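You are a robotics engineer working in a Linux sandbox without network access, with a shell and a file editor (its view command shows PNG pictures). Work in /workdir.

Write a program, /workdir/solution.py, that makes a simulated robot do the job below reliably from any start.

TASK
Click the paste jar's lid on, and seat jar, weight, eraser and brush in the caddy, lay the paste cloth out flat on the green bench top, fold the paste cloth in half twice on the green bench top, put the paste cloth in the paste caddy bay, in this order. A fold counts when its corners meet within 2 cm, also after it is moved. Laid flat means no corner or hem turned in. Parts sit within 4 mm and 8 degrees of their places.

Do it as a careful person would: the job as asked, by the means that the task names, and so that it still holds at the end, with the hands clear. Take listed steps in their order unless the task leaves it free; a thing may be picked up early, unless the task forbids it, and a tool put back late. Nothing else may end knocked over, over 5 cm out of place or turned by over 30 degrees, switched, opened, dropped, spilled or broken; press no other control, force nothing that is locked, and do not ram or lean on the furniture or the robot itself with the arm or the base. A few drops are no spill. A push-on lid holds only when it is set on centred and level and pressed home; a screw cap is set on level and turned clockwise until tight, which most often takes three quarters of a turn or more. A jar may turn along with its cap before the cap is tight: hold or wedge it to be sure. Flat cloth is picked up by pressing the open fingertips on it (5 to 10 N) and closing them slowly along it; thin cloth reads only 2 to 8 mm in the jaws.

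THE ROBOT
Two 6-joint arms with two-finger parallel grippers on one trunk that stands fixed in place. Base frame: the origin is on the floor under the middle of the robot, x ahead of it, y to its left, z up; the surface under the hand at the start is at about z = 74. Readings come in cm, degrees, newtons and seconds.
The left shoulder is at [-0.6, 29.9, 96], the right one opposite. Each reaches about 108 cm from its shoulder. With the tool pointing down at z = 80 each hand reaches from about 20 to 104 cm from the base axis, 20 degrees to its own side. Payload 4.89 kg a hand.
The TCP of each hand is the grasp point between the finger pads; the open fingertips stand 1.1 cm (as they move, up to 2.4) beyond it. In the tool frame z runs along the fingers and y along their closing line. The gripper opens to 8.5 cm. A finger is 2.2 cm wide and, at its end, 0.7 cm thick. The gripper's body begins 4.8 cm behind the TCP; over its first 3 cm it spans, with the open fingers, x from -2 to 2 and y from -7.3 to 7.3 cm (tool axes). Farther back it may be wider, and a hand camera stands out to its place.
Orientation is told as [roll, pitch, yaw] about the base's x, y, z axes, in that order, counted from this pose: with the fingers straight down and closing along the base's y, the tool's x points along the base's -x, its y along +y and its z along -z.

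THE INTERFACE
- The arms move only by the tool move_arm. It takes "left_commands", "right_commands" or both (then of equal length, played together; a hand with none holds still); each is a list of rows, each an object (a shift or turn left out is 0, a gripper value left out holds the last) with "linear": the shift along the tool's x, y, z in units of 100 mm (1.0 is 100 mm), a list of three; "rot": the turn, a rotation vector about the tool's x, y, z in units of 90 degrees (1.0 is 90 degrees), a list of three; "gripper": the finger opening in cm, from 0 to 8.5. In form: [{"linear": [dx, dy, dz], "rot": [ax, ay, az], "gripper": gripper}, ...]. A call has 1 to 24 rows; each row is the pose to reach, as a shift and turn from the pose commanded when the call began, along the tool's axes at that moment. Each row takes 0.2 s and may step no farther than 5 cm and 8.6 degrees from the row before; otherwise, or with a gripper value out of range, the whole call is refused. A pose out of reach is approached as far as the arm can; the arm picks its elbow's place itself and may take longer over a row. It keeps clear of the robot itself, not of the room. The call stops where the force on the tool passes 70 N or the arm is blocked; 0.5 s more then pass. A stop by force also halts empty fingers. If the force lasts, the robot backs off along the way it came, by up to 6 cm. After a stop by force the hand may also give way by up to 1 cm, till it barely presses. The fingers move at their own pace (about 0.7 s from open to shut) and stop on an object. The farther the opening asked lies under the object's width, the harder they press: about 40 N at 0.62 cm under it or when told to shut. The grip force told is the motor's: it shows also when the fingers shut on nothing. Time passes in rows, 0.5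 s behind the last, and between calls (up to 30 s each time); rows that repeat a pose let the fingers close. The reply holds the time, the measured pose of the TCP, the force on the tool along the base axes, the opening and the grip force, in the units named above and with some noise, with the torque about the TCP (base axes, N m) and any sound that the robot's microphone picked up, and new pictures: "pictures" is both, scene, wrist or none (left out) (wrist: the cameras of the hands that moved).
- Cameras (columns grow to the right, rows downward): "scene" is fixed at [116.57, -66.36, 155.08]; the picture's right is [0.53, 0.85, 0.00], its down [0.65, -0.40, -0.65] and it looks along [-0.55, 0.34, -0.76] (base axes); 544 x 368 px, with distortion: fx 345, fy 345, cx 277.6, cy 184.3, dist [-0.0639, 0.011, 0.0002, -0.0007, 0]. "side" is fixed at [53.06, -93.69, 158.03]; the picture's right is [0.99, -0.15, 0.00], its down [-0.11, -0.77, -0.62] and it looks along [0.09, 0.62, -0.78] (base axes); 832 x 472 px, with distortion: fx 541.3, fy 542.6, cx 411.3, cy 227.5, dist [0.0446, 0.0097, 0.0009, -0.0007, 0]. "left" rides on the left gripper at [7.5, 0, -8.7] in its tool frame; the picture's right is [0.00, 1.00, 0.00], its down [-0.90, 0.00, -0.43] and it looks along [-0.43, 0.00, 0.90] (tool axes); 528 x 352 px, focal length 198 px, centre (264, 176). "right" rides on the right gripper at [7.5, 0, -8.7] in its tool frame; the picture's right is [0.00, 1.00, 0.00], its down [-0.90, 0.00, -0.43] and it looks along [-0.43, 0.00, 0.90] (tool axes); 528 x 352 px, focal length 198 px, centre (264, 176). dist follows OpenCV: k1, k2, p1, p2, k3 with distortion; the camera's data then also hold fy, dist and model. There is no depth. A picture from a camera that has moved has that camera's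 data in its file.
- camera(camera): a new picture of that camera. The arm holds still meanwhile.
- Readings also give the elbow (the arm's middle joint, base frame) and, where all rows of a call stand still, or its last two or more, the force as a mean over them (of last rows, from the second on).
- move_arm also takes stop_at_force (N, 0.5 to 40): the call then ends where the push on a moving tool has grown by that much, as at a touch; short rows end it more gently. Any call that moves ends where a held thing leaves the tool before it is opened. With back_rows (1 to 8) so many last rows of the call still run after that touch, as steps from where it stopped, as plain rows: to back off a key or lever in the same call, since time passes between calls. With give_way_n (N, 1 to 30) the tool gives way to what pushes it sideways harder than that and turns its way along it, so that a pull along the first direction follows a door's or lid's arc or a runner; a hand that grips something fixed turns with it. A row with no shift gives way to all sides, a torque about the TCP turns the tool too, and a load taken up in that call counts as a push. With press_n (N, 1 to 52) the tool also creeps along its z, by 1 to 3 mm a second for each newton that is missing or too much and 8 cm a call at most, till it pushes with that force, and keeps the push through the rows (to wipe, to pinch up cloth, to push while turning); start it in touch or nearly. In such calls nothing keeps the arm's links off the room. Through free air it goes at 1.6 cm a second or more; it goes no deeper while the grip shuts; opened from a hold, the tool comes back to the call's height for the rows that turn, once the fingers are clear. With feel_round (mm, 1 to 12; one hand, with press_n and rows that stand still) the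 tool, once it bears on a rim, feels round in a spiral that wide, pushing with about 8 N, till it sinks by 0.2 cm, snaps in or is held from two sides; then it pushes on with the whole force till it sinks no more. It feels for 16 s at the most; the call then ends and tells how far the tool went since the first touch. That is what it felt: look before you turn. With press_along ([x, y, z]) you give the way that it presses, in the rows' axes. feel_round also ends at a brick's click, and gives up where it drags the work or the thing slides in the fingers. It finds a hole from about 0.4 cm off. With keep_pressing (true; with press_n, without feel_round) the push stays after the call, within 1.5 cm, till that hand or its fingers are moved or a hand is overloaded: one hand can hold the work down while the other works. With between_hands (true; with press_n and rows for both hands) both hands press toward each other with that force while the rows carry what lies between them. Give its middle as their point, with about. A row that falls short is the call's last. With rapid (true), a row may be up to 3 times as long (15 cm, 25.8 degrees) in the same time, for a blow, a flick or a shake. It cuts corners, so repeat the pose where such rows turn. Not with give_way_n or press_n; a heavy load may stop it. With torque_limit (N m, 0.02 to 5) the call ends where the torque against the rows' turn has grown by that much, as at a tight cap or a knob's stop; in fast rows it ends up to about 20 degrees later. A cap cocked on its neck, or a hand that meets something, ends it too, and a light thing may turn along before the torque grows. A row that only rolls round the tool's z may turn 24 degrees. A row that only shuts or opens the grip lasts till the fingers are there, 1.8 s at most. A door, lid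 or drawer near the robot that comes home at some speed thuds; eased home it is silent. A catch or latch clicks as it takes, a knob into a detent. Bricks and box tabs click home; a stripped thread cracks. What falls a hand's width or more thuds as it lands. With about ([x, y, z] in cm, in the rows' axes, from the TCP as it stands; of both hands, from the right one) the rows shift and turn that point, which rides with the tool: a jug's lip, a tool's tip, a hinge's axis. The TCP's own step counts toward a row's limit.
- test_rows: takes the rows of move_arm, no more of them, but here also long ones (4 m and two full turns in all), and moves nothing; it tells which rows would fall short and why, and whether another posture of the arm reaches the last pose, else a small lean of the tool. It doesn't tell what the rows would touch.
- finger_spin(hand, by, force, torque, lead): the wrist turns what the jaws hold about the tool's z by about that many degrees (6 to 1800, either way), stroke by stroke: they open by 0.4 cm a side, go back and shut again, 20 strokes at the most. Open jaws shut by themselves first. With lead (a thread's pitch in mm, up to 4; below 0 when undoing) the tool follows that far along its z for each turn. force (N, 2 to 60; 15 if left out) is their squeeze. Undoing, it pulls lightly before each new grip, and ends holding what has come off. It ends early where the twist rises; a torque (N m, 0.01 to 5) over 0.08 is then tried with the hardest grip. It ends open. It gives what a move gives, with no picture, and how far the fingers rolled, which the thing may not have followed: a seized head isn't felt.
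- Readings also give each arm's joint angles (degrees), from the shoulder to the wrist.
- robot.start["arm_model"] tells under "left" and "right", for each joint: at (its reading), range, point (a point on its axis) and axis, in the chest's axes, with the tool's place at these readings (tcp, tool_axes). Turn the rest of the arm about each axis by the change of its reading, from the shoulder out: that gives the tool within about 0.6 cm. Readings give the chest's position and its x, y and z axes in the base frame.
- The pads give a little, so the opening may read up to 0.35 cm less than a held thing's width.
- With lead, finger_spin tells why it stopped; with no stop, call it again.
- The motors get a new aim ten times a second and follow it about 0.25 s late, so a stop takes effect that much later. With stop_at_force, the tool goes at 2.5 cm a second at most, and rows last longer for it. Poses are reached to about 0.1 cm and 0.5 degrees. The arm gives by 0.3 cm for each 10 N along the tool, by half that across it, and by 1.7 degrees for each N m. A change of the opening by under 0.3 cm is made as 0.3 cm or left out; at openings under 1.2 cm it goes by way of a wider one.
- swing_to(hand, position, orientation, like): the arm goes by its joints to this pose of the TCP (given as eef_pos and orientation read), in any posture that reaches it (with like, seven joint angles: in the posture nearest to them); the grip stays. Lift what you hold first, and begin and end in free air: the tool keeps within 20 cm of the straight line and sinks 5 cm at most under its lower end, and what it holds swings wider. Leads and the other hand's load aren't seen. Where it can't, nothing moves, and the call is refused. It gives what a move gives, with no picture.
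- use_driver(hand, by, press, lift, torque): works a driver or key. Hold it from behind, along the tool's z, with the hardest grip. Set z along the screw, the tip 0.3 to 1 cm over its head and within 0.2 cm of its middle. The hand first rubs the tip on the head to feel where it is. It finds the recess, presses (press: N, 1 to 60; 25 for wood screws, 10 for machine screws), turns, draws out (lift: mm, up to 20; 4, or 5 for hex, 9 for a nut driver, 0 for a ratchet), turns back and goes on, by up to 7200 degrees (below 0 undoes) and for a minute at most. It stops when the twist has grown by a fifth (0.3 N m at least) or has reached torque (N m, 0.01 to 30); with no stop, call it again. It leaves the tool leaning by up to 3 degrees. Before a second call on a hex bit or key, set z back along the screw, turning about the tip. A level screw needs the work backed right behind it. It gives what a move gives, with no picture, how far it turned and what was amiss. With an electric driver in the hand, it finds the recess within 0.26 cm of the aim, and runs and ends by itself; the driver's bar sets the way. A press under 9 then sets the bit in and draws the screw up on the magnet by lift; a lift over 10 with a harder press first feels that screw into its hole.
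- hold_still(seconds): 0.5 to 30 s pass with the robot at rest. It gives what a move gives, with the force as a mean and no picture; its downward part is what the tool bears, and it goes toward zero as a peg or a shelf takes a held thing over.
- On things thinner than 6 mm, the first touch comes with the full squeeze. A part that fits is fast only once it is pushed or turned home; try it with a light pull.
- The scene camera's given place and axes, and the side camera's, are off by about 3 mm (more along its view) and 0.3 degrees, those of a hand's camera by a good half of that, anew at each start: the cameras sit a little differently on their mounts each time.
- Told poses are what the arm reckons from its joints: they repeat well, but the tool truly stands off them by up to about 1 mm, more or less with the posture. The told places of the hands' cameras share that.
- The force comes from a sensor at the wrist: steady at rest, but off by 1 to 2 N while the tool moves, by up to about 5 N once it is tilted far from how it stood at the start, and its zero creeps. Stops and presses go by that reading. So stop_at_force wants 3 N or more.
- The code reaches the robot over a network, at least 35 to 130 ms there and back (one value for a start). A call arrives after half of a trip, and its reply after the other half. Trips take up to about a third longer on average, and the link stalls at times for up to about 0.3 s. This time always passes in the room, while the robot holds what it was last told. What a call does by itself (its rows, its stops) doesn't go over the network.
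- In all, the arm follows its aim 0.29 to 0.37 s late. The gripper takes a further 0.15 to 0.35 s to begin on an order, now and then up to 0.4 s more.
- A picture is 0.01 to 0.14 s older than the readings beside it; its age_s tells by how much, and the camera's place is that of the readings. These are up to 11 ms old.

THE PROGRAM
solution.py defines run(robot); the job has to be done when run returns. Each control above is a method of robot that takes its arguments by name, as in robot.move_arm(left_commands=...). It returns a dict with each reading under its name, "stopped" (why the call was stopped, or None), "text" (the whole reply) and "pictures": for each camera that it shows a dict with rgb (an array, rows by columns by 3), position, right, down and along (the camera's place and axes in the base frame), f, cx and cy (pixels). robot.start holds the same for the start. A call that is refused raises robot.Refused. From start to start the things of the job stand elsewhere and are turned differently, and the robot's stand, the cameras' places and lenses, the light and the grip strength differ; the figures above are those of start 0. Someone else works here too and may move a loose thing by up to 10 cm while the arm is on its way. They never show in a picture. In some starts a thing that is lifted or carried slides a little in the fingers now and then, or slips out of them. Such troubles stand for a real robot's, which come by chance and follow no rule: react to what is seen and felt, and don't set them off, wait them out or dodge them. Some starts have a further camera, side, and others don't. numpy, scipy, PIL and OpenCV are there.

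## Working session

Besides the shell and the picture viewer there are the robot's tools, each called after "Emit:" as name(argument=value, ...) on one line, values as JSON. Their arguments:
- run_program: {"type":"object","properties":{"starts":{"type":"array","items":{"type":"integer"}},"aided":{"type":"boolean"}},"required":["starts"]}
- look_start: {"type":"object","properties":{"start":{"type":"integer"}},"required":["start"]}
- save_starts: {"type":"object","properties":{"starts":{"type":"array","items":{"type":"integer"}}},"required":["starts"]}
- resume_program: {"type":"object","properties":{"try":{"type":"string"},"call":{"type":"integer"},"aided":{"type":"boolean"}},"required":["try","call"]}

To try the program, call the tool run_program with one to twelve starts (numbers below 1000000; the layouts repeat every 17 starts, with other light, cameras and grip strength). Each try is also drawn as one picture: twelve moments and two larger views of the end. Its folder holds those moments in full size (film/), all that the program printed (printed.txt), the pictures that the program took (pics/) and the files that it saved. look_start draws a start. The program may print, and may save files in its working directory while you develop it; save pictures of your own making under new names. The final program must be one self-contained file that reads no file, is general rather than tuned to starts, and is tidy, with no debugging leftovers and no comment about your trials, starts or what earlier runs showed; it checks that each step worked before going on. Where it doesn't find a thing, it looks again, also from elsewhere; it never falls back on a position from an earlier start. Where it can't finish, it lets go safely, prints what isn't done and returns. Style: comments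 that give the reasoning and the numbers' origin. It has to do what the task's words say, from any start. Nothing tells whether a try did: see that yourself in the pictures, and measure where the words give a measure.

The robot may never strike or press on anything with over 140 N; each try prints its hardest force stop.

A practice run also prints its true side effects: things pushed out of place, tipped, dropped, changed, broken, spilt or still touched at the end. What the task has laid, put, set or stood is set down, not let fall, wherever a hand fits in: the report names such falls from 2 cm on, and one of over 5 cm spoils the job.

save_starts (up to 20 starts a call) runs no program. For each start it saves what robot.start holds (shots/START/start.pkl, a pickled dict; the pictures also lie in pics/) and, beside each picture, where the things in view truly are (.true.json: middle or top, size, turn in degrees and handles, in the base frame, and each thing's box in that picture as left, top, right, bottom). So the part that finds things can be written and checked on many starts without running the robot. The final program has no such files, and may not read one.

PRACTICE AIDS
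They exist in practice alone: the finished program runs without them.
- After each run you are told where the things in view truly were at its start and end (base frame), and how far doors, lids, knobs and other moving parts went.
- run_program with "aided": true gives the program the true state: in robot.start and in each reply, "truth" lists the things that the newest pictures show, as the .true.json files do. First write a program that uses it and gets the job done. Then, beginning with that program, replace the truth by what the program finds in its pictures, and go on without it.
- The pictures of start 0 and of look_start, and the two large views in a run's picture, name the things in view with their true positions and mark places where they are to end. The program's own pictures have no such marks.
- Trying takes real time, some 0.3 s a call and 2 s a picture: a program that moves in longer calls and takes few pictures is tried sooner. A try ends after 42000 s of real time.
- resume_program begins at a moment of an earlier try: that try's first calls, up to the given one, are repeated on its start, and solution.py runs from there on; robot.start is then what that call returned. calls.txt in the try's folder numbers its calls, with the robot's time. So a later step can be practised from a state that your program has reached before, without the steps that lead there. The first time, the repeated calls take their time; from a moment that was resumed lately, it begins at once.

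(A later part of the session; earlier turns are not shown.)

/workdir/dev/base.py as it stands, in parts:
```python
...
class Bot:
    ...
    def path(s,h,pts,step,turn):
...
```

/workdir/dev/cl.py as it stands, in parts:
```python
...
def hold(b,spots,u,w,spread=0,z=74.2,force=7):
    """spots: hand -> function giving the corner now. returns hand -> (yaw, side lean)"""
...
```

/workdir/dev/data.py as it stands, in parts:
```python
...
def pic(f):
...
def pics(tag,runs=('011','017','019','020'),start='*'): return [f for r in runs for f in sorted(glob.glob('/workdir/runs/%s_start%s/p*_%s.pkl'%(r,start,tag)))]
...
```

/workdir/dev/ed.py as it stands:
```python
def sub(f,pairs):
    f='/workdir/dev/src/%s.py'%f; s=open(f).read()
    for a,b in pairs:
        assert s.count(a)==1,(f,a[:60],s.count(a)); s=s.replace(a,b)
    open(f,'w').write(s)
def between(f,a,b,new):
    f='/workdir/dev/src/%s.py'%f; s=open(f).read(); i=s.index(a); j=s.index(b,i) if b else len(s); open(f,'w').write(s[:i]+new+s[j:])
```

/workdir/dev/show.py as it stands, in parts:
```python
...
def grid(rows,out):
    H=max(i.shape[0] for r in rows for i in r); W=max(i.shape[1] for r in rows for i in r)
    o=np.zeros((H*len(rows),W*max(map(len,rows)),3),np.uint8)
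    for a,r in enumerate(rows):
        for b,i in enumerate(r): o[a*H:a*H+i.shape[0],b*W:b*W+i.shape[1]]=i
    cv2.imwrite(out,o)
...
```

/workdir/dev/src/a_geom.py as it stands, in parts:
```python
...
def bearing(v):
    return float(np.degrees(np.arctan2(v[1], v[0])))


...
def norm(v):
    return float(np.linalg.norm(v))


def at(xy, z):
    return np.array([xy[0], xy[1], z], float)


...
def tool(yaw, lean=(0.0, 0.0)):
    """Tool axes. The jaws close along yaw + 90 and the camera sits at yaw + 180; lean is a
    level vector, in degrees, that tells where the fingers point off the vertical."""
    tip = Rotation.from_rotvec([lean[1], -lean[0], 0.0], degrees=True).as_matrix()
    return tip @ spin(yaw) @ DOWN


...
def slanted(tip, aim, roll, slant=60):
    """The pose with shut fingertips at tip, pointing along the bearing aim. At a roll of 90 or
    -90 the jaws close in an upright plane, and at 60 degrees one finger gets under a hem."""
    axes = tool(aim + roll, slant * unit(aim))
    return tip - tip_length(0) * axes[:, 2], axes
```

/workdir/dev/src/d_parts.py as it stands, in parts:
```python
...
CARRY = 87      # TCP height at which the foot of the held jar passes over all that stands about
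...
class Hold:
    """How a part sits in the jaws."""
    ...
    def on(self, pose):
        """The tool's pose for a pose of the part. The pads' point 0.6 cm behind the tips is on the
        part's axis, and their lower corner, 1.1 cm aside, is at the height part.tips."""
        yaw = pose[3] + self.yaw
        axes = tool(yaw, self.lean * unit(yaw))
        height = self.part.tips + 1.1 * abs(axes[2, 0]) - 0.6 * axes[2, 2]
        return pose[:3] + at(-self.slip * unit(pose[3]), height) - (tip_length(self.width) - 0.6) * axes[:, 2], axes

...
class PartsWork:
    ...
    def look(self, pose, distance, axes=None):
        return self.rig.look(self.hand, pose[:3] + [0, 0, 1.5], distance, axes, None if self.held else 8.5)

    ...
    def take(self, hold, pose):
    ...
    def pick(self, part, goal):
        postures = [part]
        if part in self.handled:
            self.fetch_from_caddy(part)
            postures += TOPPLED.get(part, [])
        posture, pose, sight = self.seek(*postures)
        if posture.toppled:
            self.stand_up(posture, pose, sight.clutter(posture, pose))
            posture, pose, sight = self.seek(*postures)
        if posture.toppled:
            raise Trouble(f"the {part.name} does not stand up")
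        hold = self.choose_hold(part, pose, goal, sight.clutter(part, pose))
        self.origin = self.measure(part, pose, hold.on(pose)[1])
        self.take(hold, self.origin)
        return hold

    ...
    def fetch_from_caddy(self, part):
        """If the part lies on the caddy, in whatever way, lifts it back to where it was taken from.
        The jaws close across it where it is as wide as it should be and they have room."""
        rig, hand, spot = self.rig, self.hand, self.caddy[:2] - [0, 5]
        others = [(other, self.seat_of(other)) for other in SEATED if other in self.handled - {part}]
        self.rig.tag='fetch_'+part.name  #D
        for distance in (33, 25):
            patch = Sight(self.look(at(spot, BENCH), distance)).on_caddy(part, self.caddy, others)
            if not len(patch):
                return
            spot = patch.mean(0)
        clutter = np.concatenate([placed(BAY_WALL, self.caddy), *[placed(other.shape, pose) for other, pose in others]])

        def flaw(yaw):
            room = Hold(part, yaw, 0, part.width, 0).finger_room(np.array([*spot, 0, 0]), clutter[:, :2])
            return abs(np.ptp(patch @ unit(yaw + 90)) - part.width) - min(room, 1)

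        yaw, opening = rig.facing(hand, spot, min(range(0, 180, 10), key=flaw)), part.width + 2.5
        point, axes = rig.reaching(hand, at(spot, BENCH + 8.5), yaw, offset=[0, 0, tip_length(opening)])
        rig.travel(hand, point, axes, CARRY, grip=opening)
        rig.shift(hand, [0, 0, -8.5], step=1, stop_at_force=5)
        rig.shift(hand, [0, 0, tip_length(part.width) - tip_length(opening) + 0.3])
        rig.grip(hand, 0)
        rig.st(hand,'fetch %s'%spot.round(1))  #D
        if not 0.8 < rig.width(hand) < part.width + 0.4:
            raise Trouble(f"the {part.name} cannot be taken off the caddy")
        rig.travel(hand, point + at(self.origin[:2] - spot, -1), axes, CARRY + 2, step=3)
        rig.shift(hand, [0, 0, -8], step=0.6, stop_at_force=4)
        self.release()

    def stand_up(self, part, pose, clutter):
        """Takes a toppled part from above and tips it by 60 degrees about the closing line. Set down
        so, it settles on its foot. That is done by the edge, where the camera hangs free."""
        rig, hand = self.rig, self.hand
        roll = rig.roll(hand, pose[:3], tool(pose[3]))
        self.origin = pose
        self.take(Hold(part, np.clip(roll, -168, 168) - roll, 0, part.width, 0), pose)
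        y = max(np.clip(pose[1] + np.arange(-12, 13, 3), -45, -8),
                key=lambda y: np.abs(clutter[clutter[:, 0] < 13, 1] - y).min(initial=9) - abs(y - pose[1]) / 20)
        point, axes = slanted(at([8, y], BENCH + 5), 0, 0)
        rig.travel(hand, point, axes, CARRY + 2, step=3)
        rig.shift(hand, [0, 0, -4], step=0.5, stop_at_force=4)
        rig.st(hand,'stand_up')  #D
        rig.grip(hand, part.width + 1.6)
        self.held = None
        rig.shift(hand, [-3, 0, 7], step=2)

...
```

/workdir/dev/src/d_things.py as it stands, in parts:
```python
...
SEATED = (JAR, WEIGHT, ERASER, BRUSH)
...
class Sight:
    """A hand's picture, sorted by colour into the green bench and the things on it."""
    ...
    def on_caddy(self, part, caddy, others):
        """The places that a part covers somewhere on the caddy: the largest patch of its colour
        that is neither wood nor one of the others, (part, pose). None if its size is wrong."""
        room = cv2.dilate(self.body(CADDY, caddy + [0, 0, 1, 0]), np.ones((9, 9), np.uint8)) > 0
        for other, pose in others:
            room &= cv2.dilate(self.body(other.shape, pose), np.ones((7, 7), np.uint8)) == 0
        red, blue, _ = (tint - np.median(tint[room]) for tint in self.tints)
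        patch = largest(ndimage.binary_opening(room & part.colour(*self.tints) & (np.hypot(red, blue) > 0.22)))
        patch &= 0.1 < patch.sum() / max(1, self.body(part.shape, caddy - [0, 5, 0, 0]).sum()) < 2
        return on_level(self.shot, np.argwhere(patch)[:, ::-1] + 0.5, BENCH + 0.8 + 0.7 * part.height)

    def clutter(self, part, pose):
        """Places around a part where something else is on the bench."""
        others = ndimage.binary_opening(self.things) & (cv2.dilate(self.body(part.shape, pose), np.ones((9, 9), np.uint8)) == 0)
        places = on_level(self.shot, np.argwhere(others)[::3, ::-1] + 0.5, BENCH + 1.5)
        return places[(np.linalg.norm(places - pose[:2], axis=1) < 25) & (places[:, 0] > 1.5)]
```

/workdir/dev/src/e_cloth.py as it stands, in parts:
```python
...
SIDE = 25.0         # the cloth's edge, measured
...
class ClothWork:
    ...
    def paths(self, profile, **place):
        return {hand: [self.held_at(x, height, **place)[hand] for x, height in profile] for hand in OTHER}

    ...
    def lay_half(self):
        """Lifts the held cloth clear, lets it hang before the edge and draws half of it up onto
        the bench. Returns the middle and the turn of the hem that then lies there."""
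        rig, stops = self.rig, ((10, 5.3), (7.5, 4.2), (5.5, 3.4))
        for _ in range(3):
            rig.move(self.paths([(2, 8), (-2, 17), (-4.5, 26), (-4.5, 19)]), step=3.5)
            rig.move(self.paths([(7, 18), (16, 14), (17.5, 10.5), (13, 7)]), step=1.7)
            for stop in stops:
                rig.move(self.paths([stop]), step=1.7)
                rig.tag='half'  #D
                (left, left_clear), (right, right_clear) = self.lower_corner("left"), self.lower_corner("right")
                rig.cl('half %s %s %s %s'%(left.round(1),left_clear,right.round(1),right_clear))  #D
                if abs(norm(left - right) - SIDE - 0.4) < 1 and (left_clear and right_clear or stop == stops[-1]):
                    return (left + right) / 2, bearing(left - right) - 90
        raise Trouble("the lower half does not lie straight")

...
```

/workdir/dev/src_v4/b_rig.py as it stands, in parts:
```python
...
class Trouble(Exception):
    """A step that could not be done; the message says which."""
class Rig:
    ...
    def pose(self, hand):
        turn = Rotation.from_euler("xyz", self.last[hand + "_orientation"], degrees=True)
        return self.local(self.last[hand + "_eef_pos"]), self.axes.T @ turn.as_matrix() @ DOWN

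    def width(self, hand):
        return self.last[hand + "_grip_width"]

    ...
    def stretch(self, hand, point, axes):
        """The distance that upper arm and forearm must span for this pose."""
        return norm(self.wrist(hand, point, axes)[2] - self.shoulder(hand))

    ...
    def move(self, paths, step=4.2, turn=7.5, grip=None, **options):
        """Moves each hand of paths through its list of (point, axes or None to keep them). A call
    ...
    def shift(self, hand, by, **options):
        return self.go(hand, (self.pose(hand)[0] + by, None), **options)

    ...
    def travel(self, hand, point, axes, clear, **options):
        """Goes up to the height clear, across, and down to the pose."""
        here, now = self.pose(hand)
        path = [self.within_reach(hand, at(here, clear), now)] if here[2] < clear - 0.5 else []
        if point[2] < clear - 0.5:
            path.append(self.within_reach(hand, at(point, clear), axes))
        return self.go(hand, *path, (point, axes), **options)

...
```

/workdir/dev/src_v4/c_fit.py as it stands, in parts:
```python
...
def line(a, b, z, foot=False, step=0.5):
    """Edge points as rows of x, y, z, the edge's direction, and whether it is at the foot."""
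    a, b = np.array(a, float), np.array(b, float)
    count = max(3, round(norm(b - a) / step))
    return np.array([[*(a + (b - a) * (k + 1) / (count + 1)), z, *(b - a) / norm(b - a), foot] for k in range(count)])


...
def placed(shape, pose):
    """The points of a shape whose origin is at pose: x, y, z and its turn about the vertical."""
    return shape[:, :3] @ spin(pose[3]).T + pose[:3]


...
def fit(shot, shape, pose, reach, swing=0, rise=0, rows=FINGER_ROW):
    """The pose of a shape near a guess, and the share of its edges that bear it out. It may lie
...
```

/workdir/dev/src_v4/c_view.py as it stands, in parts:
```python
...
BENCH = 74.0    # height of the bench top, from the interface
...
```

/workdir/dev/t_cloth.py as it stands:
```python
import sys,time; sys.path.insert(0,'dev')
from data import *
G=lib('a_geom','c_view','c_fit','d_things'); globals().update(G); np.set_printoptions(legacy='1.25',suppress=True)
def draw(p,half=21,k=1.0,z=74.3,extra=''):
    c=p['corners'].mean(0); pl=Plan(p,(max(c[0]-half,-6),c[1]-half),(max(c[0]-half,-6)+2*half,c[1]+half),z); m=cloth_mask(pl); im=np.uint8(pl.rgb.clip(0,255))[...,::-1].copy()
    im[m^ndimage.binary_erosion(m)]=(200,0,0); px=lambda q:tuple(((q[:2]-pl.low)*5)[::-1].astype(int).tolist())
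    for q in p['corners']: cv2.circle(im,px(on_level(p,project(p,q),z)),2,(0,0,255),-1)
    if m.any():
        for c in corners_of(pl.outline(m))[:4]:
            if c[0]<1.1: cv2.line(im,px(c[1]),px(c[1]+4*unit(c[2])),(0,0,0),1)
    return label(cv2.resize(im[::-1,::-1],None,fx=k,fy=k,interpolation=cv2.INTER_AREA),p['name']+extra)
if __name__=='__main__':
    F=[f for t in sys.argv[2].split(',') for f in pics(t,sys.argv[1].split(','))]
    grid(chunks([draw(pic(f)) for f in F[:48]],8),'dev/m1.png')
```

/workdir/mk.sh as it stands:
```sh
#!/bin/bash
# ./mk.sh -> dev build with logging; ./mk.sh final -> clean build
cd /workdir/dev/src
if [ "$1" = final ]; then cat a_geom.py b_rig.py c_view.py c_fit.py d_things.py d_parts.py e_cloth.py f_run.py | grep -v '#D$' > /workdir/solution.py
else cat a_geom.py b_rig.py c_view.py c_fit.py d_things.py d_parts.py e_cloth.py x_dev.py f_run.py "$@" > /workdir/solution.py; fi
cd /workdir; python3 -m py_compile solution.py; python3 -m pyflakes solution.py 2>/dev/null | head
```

```bash
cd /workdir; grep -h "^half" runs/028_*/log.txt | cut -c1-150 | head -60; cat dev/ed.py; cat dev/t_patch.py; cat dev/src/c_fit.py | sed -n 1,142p
```

```text
half [  3.8 -22.7] True [  2.9 -48.2] True | [[9.4 -23.0 6.0] [3.7 -22.7 0.5] [3.5 -48.3 0.1] [9.2 -48.6 5.5]] 0.59 6.2
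half [  3.6 -22.8] True [  3.2 -48.3] True | [[3.1 -47.8 0.1] [3.4 -22.7 1.0] [8.8 -22.4 6.1] [8.9 -48.2 6.1]] 0.58 6.1
half [  4.1 -22.3] True [  3.8 -47.8] True | [[4.2 -22.6 0.1] [3.7 -48.0 0.8] [9.4 -48.0 5.3] [9.6 -22.7 5.8]] 0.56 6.0
half [  3.2 -21.9] True [  3.2 -48. ] True | [[3.1 -22.4 0.1] [3.4 -48.0 0.1] [9.2 -48.2 5.4] [9.1 -22.5 6.0]] 0.58 6.1
half [  3.6 -22.6] True [  3.4 -48.7] True | [[9.1 -23.6 6.1] [3.4 -23.4 0.2] [3.8 -49.0 0.1] [9.4 -49.0 5.2]] 0.57 6.2
half [  2.8 -21.7] True [  3.2 -47.6] True | [[3.0 -21.8 0.4] [3.3 -47.3 0.1] [9.0 -47.8 5.8] [8.7 -22.1 6.1]] 0.58 6.1
half [  3.2 -23. ] True [  3.2 -48.1] True | [[9.8 -22.5 5.7] [9.2 -48.3 5.4] [3.4 -48.1 0.1] [3.5 -23.2 0.3]] 0.58 6.1
half [  4.4 -23.2] False [  4.1 -48.5] True | [[4.7 -48.5 0.1] [3.7 -23.2 0.7] [10.2 -22.6 5.9] [9.3 -47.9 5.2]] 0.57 6.1
half [  3.6 -23.4] False [  4.1 -48.5] True | [[4.7 -48.5 0.1] [3.7 -23.2 0.7] [7.6 -22.5 4.8] [6.9 -47.8 4.2]] 0.52 5.1
half [  7.  -22.8] True [  4.  -48.3] True | [[4.7 -48.5 0.1] [3.7 -23.2 0.7] [5.6 -22.6 4.0] [4.8 -47.9 3.3]] 0.51 4.3
half [  3.8 -22.4] True [  4.8 -47.7] True | [[3.7 -22.6 0.1] [4.9 -47.9 0.1] [8.4 -47.2 6.1] [8.4 -22.8 6.1]] 0.56 6.1
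half [  2.6 -22.2] True [  4.9 -48.1] True | [[3.4 -48.2 0.1] [8.6 -47.8 6.2] [8.7 -22.1 6.0] [2.6 -22.9 0.1]] 0.58 6.2
half [  2.8 -22.8] True [  4.1 -48.1] True | [[8.7 -47.5 6.1] [8.7 -21.8 6.0] [2.7 -23.0 0.8] [3.8 -48.1 0.1]] 0.58 6.2
def sub(f,pairs):
    f='/workdir/dev/src/%s.py'%f; s=open(f).read()
    for a,b in pairs:
        assert s.count(a)==1,(f,a[:60],s.count(a)); s=s.replace(a,b)
    open(f,'w').write(s)
def between(f,a,b,new):
    f='/workdir/dev/src/%s.py'%f; s=open(f).read(); i=s.index(a); j=s.index(b,i) if b else len(s); open(f,'w').write(s[:i]+new+s[j:])
import sys; sys.path.insert(0,'dev')
from t_cloth import *
ims=[]; R=[]
for f in pics('set_brush',['022','026','028']):
    p=pic(f); S=Sight(p); row=[]; c,a=p['T']['bay']; caddy=np.array([*c[:2],74,a])
    im=p['rgb'][...,::-1].copy(); seat=lambda q:np.array([*placed(np.array([q.seat]),caddy)[0],a])
    for k,part in enumerate(SEATED):
        P=S.on_caddy(part,caddy,[(q,seat(q)) for q in SEATED if q is not part])
        c=p['T'][part.name][0][:2]+([-2.75,0] if part is BRUSH else [0,0])
        e=norm(P.mean(0)-c) if len(P) else 9; row.append(round(e,1))
        if e>1.0 and len(P):
            for u in project(p,np.c_[P,np.full(len(P),74.8+part.height)]).astype(int): im[u[1],u[0]]=(255,0,255)
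    R.append(row)
    if max(row)>1.0: ims.append(label(cv2.resize(im[:200,100:430],None,fx=.9,fy=.9),p['name'][:7]+str(row)))
print(len(R),np.median(R,0),(np.array(R)>1.0).sum(0))
if ims: grid(chunks(ims[:10],5),'dev/m1.png')
# ---------------------------------------------------------------- fitting shapes to pictures

FINGER_ROW = 195    # in a hand's picture the fingertips begin just below this row


def line(a, b, z, foot=False, step=0.5):
    """Edge points as rows of x, y, z, the edge's direction, and whether it is at the foot."""
    a, b = np.array(a, float), np.array(b, float)
    count = max(3, round(norm(b - a) / step))
    return np.array([[*(a + (b - a) * (k + 1) / (count + 1)), z, *(b - a) / norm(b - a), foot] for k in range(count)])


def box(x, y, z, foot=False, step=0.5):
    corners = [(x[0], y[0]), (x[1], y[0]), (x[1], y[1]), (x[0], y[1])]
    return np.concatenate([line(a, b, z, foot, step) for a, b in zip(corners, corners[1:] + corners[:1])])


def ring(radius, z, foot=False, centre=(0, 0)):
    return np.array([[*(centre + radius * unit(a)), z, *unit(a + 90), foot] for a in range(0, 360, 10)])


def placed(shape, pose):
    """The points of a shape whose origin is at pose: x, y, z and its turn about the vertical."""
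    return shape[:, :3] @ spin(pose[3]).T + pose[:3]


def remounted(shot, error):
    """A picture's camera, shifted and turned along its own axes by six numbers (cm, degrees)."""
    axes = np.array([shot["right"], shot["down"], shot["along"]])
    right, down, along = Rotation.from_rotvec(error[3:], degrees=True).as_matrix().T @ axes
    return {**shot, "position": shot["position"] + error[:3] @ axes, "right": right, "down": down, "along": along}


class Edges:
    """The colour edges of a picture. Hue counts more than light, which shadows change too."""

    def __init__(self, shot, blur=0.9, rows=FINGER_ROW):
        self.shot, self.rows = shot, min(rows, len(shot["rgb"]) - 3)
        red, blue, light = tints(shot["rgb"].astype(np.float32) + 40)
        smooth = cv2.GaussianBlur(np.dstack([light, 2 * red, 2 * blue]), (0, 0), blur)
        self.slopes = [np.float32(blur * slope) for slope in np.gradient(smooth, axis=(1, 0))]

    def visible(self, shape, pose):
        """The part of a shape that the picture can show, and the edges' normals in it."""
        points, along = placed(shape, pose), np.pad(turned(shape[:, 3:5], pose[3]), ((0, 0), (0, 1)))
        pixels = project(self.shot, points)
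        facing = np.cross(self.shot["position"] - points, along)[:, 2] > 0
        keep = (facing | (shape[:, 5] == 0)) & np.all(
            (pixels > 3) & (pixels < [self.shot["rgb"].shape[1] - 3, self.rows]), 1)
        way = project(self.shot, points[keep] + 0.01 * along[keep]) - pixels[keep]
        return shape[keep], way[:, ::-1] * [1, -1] / np.linalg.norm(way, axis=1, keepdims=True)

    def strength(self, pixels, normals):
        """How sharply the colour changes across an edge at these pixels, and not along it."""
        at_pixels = np.float32(pixels - 0.5)
        du, dv = (cv2.remap(slope, at_pixels, None, cv2.INTER_LINEAR) for slope in self.slopes)
        u, v = normals[:, :1], normals[:, 1:]
        across, along = np.linalg.norm(du * u + dv * v, axis=-1), np.linalg.norm(dv * u - du * v, axis=-1)
        return np.maximum(across - 0.6 * along, 0)

    def search(self, shape, pose, reach, swing, step):
        """The pose, within reach (cm) and swing (degrees), at which most edges are met."""
        size = np.linalg.norm(shape[:, :2], axis=1).mean()
        line_of = np.linspace(-reach, reach, 2 * round(reach / step) + 1)
        shifts = np.array([[x, y, 0] for x in line_of for y in line_of])
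        best = 0.0, np.array(pose, float)
        for turn in np.linspace(-swing, swing, 2 * round(np.radians(swing) * size / step) + 1):
            trial = pose + np.array([0, 0, 0, turn])
            part, normals = self.visible(shape, trial)
            if len(part) > 12:
                found = self.strength(project(self.shot, placed(part, trial) + shifts[:, None]), normals)
                scores = (found / (found + 0.07)).mean(1)
                if scores.max() > best[0]:
                    best = scores.max(), trial + [*shifts[scores.argmax()], 0]
        return best[1]

    def matches(self, shape, pose, reach):
        """Pairs points of the shape with the sharpest edge within reach (pixels) across them."""
        part, normals = self.visible(shape, pose)
        if len(part) == 0:
            return part, normals, normals, np.zeros(0)
        steps = np.arange(-reach, reach + 0.01, 0.25)
        pixels = project(self.shot, placed(part, pose))
        found = ndimage.gaussian_filter1d(self.strength(pixels + steps[:, None, None] * normals, normals), 1.5, 0, mode="nearest")
        peak, every = found.argmax(0), np.arange(len(part))
        inner = np.clip(peak, 1, len(steps) - 2)
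        before, top, after = (found[inner + k, every] for k in (-1, 0, 1))
        offset = steps[inner] + 0.125 * np.clip((after - before) / (2 * top - before - after + 1e-9), -2, 2)
        return part, normals, pixels + offset[:, None] * normals, (peak == inner) * top / (top + 0.02)


def adjust(pairs, shots, pose, leeway, width):
    """Robust least squares over paired edge points. The unknowns are the pose and the camera's
    error (see remounted), each held to its first value within its leeway."""
    start = values = np.array([*pose, *np.zeros(6)])
    weights = np.concatenate([pair[3] for pair in pairs])

    def misses(v):
        return np.concatenate([((project(remounted(shot, v[4:]), placed(part, v[:4])) - target) * normals).sum(1)
                               for shot, (part, normals, target, _) in zip(shots, pairs)])

    for width in (3 * width, width):
        # Pixels along one edge err alike, so each counts as known to 1.5 pixels only.
        trust = weights / np.hypot(1, misses(values) / width) / 1.5
        values = least_squares(lambda v: np.append(trust * misses(v), (v - start) / leeway),
                               values, x_scale=leeway, max_nfev=4).x
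    found = (np.abs(misses(values)) < 1) & (weights > 0.4)
    return values[:4], found.sum() / max(len(found), 20), values[4:]


def settle(edges, shape, pose, swing, rise=0):
    """Draws a pose that is right to about two pixels onto the edges."""
    leeway = np.array([1, 1, rise, swing, *np.zeros(6)]) + 1e-4
    for width in (3, 2, 1.5):
        pose, share, _ = adjust([edges.matches(shape, pose, width)], [edges.shot], pose, leeway, 0.3 * width)
    return pose, share


def fit(shot, shape, pose, reach, swing=0, rise=0, rows=FINGER_ROW):
    """The pose of a shape near a guess, and the share of its edges that bear it out. It may lie
    within reach (cm) aside, swing (degrees) turned and rise (cm) higher or lower. The search
    steps by three pixels on a blurred picture, then by one."""
    pixel = norm(shot["position"] - pose[:3]) / shot["f"]
    size = np.linalg.norm(shape[:, :2], axis=1).mean()
    coarse, sharp, fits = Edges(shot, 2.2, rows), Edges(shot, 0.9, rows), []
    for lift in np.linspace(-rise, rise, 2 * round(rise / 0.4) + 1):
        found = coarse.search(shape, pose + np.array([0, 0, lift, 0]), reach, swing, 3 * pixel)
        found = sharp.search(shape, found, 5 * pixel, min(swing, np.degrees(3 * pixel / size)), pixel)
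        fits.append(settle(sharp, shape, found, swing, rise))
    return max(fits, key=lambda found: found[1])


def calibrate(shots, shape, pose):
    """A hand camera's error, from pictures of one shape taken with the wrist rolled differently.
    The leeways are the interface's figures for how differently a camera sits."""
    poses = [fit(shot, shape, pose, 2.5, 3, 0.8)[0] for shot in shots]
    error = np.zeros(6)
    for width in (2, 2, 1.5):
        pairs = [Edges(remounted(shot, error)).matches(shape, seen, width) for shot, seen in zip(shots, poses)]
        pose, share, error = adjust(pairs, shots, pose, np.array([2, 2, 1e-4, 5, 0.2, 0.2, 0.4, 0.2, 0.2, 0.2]), 0.6)
        poses = [pose] * len(shots)
    return pose, share, error
```

```bash
cd /workdir; cat > /tmp/e.py <<'EOF'
import sys; sys.path.insert(0,'dev')
from ed import *
sub('e_cloth',[('''            for stop in stops:
                rig.move(self.paths([stop]), step=1.7)
''','''            hem = None
            for stop in stops:
                rig.move(self.paths([stop]), step=1.7)
'''),('''                if abs(norm(left - right) - SIDE - 0.4) < 1 and (left_clear and right_clear or stop == stops[-1]):
                    return (left + right) / 2, bearing(left - right) - 90
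''','''                if abs(norm(left - right) - SIDE - 0.4) < 1 and abs(left[0] - right[0]) < 2.5:
                    hem = (left + right) / 2, np.clip(bearing(left - right) - 90, -3, 3)
                    if left_clear and right_clear:
                        break
            if hem:
                return hem
'''),('''the bench. Returns the middle and the turn of the hem that then lies there."""''','''the bench. Returns the middle and the turn of the hem that then lies there. It hung
        square to the hands, so a turn of over 3 degrees would be the picture's error."""''')])
sub('d_parts',[('''        for distance in (33, 25):''','''        for distance in (44, 25):'''),
('''        if not 0.8 < rig.width(hand) < part.width + 0.4:
            raise Trouble(f"the {part.name} cannot be taken off the caddy")
        rig.travel(hand, point + at(self.origin[:2] - spot, -1), axes, CARRY + 2, step=3)
        rig.shift(hand, [0, 0, -8], step=0.6, stop_at_force=4)
''','''        if 0.8 < rig.width(hand) < np.hypot(part.width, part.height):
            rig.travel(hand, point + at(self.origin[:2] - spot, -1), axes, CARRY + 2, step=3)
            rig.shift(hand, [0, 0, -8], step=0.6, stop_at_force=4)
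'''),
('''            self.stand_up(posture, pose, sight.clutter(posture, pose))''','''            self.stand_up(posture, pose)'''),
])
between('d_parts','    def stand_up(','        point, axes = slanted(at([8, y]','''    def stand_up(self, part, pose):
        """Takes a toppled part from above and tips it by some 75 degrees about the closing line. Set
        down so, it settles on its foot. That is done by the edge, where the camera hangs free."""
        rig, hand, near = self.rig, self.hand, np.clip(pose[1], -38, -15)
        clutter = Sight(self.look(at([8, near], BENCH), 36, tool(0))).clutter(part, pose)
        y = max(near + np.arange(-12, 13, 2),
                key=lambda y: np.abs(clutter[clutter[:, 0] < 13, 1] - y).min(initial=9) - abs(y - near) / 20)
        roll = rig.roll(hand, pose[:3], tool(pose[3]))
        holds = [Hold(part, np.clip(roll, -160, 160) - roll, lean, part.width, 0) for lean in range(-15, 16, 3)]
        self.origin = pose
        self.take(min(holds, key=lambda hold: max(rig.SPAN, rig.stretch(hand, *hold.on(pose + [0, 0, 4, 0])))), pose)
''')
sub('d_things',[('''        return places[(np.linalg.norm(places - pose[:2], axis=1) < 25) & (places[:, 0] > 1.5)]''','''        return places[places[:, 0] > 1.5]'''),
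('''caddy + [0, 0, 1, 0]), np.ones((9, 9), np.uint8)) > 0''','''caddy + [0, 0, 1, 0]), np.ones((15, 15), np.uint8)) > 0''')])
EOF
python3 /tmp/e.py; ./mk.sh; cat > dev/t_set.py <<'EOF'
import sys; sys.path.insert(0,'dev')
from t_cloth import *
for part in SEATED[:3]:
    R=[]
    for f in pics('set_'+part.name,['022','026','028','031']):
        p=pic(f); c,a=p['T']['bay']; caddy=np.array([*c[:2],74,a]); goal=np.array([*placed(np.array([part.seat]),caddy)[0],a])
        shape=part.shape[part.shape[:,2]>1.5]
        seen,q=fit(p,shape,goal,2); e=norm(seen[:2]-goal[:2]); t=norm(p['T'][part.name][0][:2]-goal[:2])
        R.append((round(e,2),round(q,2),round(t,2),p['name'][:7]))
    print(part.name,len(R),np.median([r[0] for r in R]),sorted(R)[-7:], 'lowq',sorted(R,key=lambda r:r[1])[:3])
EOF
python3 dev/t_set.py; python3 dev/t_patch.py
```

```text
jar 42 0.15 [(0.21, 0.89, 0.12, '022/205'), (0.23, 0.94, 0.13, '026/204'), (0.25, 0.86, 0.1, '022/214'), (0.25, 0.92, 0.19, '028/405'), (0.27, 0.92, 0.07, '028/410'), (0.27, 0.92, 0.11, '031/416'), (0.31, 0.58, 0.12, '028/402')] lowq [(0.31, 0.58, 0.12, '028/402'), (0.05, 0.61, 1.1, '031/418'), (0.15, 0.64, 0.12, '031/419')]
weight 39 0.15 [(0.22, 0.87, 0.04, '028/408'), (0.23, 0.74, 0.04, '026/204'), (0.23, 0.76, 0.22, '028/405'), (0.25, 0.8, 0.12, '028/403'), (0.25, 0.85, 0.18, '022/215'), (0.26, 0.8, 0.14, '026/215'), (0.28, 0.76, 0.09, '028/410')] lowq [(0.22, 0.41, 0.34, '028/402'), (0.12, 0.67, 0.09, '022/205'), (0.13, 0.67, 0.14, '022/213')]
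eraser 39 0.14 [(0.21, 1.0, 0.12, '028/403'), (0.21, 1.0, 0.18, '026/215'), (0.25, 1.0, 0.08, '026/309'), (0.25, 1.0, 0.08, '028/410'), (0.26, 1.0, 0.19, '028/404'), (0.3, 1.0, 0.2, '022/220'), (0.32, 1.0, 0.18, '028/402')] lowq [(0.13, 0.96, 0.03, '026/218'), (0.04, 0.96, 0.09, '028/407'), (0.14, 0.98, 0.08, '022/214')]Traceback (most recent call last):
  File "/workdir/dev/t_patch.py", line 12, in <module>
    for u in project(p,np.c_[P,np.full(len(P),74.8+part.height)]).astype(int): im[u[1],u[0]]=(255,0,255)
                                                                               ~~^^^^^^^^^^^
IndexError: index 535 is out of bounds for axis 1 with size 528
```

```bash
cd /workdir; sed -i 's/im\[u\[1\],u\[0\]\]=/im[min(u[1],351),min(u[0],527)]=/' dev/t_patch.py; python3 dev/t_patch.py; cp dev/m1.png dev/m2.png; cat > /tmp/v.py <<'EOF'
import sys; sys.path.insert(0,'dev')
from t_cloth import *
import glob
ims=[]
for g in ['runs/031_start418/p*set_jar*','runs/028_start402/p*set_weight*','runs/028_start402/p*set_jar*','runs/031_start419/p*set_jar*']:
    for f in sorted(glob.glob(g))[-1:]:
        p=pic(f); ims.append(cv2.resize(p['rgb'][30:200,170:360,::-1].copy(),None,fx=1.6,fy=1.6))
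grid([ims],'dev/m1.png')
EOF
python3 /tmp/v.py; grep -n "touch\|SET\|took\|TROUBLE" runs/031_start418/log.txt | head -40 | cut -c1-140
```

```text
37 [0.5 0.3 0.1 0.7] [0 2 4 5]
5:took lid 5.15 hold 15 0 -3
7:  touch 0.2 [-1.   1.2  6.4] [ 2.2 -3.9] [0.  0.  2.4]
11:took jar 5.12 hold 30 3 -34
13:TROUBLE dropped on purpose
16:took jar 4.96 hold 50 0 0
19:TROUBLE stopped in row 6 (left hand): the held thing left the tool
21:took jar 5.01 hold 320 0 0
26:took jar 5.15 hold 345 3 -349
28:  touch -0.02 [-1.   0.1  5.9] [0.1 0.1] [-0.9   0.07] z74.3 tilt26
29:SET jar [-1.1   0.07] z74.4 tilt24
31:took weight 3.95 hold 0 0 -4
33:TROUBLE dropped on purpose
35:took weight 4.03 hold 120 0 0
39:took weight 3.95 hold 0 0 -4
41:  touch -0.01 [-2.6  1.1  7.8] [ 0.7 -3.1] [0.06 0.17] z74.8 tilt0
42:SET weight [0.06 0.17] z74.8 tilt0
44:took eraser 3.84 hold 38 0 0
46:TROUBLE dropped on purpose
49:took eraser 3.84 hold 20 0 0
51:  touch 0.07 [-2.4  1.5  8.8] [ 1.  -1.9] [-0.13  0.07] z74.8 tilt0
52:SET eraser [-0.13  0.07] z74.8 tilt0
54:took brush 1.48 hold 79 0 0
56:TROUBLE dropped on purpose
59:took brush 1.48 hold 82 0 0
62:  touch 0.2 [-0.3 -2.7  1.9] [2.5 3.1] [-0.2  0.2] z76.3 tilt0
63:SET brush [-0.2  0.2] z76.2 tilt0
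```

View /workdir/dev/m1.png

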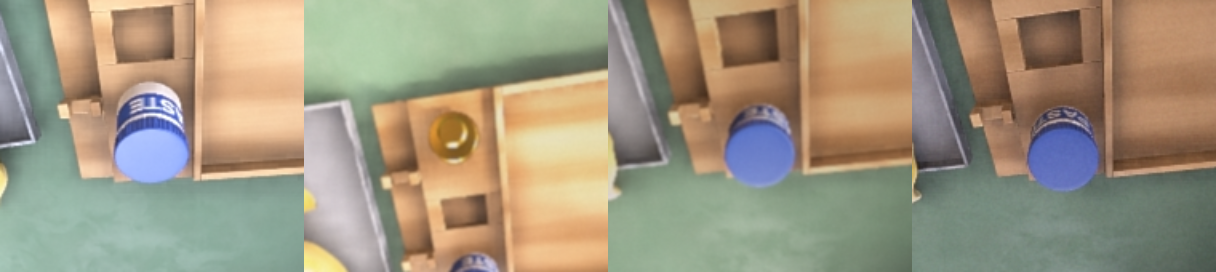

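```bash
cd /workdir; python3 - <<'EOF'
import sys; sys.path.insert(0,'dev')
from ed import *
sub('d_things',[('''caddy + [0, 0, 1, 0]), np.ones((15, 15), np.uint8)) > 0''','''caddy + [0, 0, 1, 0]), np.ones((9, 9), np.uint8)) > 0''')])
EOF
./mk.sh; python3 dev/t_patch.py; python3 dev/dry.py 0 1 11 7 2>&1 | tail -8; rm -rf dev/src_v5; cp -r dev/src dev/src_v5
```

```text
37 [0.5 0.3 0.1 0.6] [0 2 3 5]
   fold1 left gap -11.8 [0.0, -23.0, 89.0] ('body', 'w2')
1 [-53.   1.] [-52. -83.] time 441 calls 380 pics 66
   | bite [('r', 0, [0.0, 0.0, 0.0], 0.36), ('l', 0.0, [0.0, 0.0, 0.0], 0.36)] | comb 24 | bite [('r', 0, [0.0, 0.0, 0.0], 0.36), ('l', 0.0, [0.0, 0.0, 0.0], 0.36)] | comb 24 | bite [('r', 0, [0.0, 0.0, 0.0], 0.36), ('l', 0.0, [0.0, 0.0, 0.0], 0.36)] | bite [('l', -15.000000000000014, [0.0, 0.0, 0.0], 0.36)] | bite [('l', 15.000000000000014, [0.0, 0.0, 0.0], 0.36)]
11 [-58.  -4.] [-57. -88.] time 437 calls 377 pics 66
   | bite [('r', 0, [0.0, 0.0, 0.0], 0.36), ('l', 0.0, [0.0, 0.0, 0.0], 0.36)] | comb 24 | bite [('r', 0, [0.0, 0.0, 0.0], 0.36), ('l', 0.0, [0.0, 0.0, 0.0], 0.36)] | comb 24 | bite [('r', 0, [0.0, 0.0, 0.0], 0.36), ('l', 0.0, [0.0, 0.0, 0.0], 0.36)] | bite [('l', -15.000000000000014, [0.0, 0.0, 0.0], 0.36)] | bite [('l', 15.000000000000014, [0.0, 0.0, 0.0], 0.36)]
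   close_eraser left wall 17.3 [14.0, 9.0, 87.0] 
7 [-83. -16.] [-24. -76.] time 447 calls 316 pics 66
   | bite [('r', 0, [0.0, 0.0, 0.0], 0.36), ('l', 0.0, [0.0, 0.0, 0.0], 0.36)] | comb 24 | bite [('r', 0, [0.0, 0.0, 0.0], 0.36), ('l', 0.0, [0.0, 0.0, 0.0], 0.36)] | comb 24 | bite [('r', 0, [0.0, 0.0, 0.0], 0.36), ('l', 0.0, [0.0, 0.0, 0.0], 0.36)] | bite [('l', -15.000000000000014, [0.0, 0.0, 0.0], 0.36)] | bite [('r', 15.000000000000014, [0.0, 0.0, 0.0], 0.36)]
```

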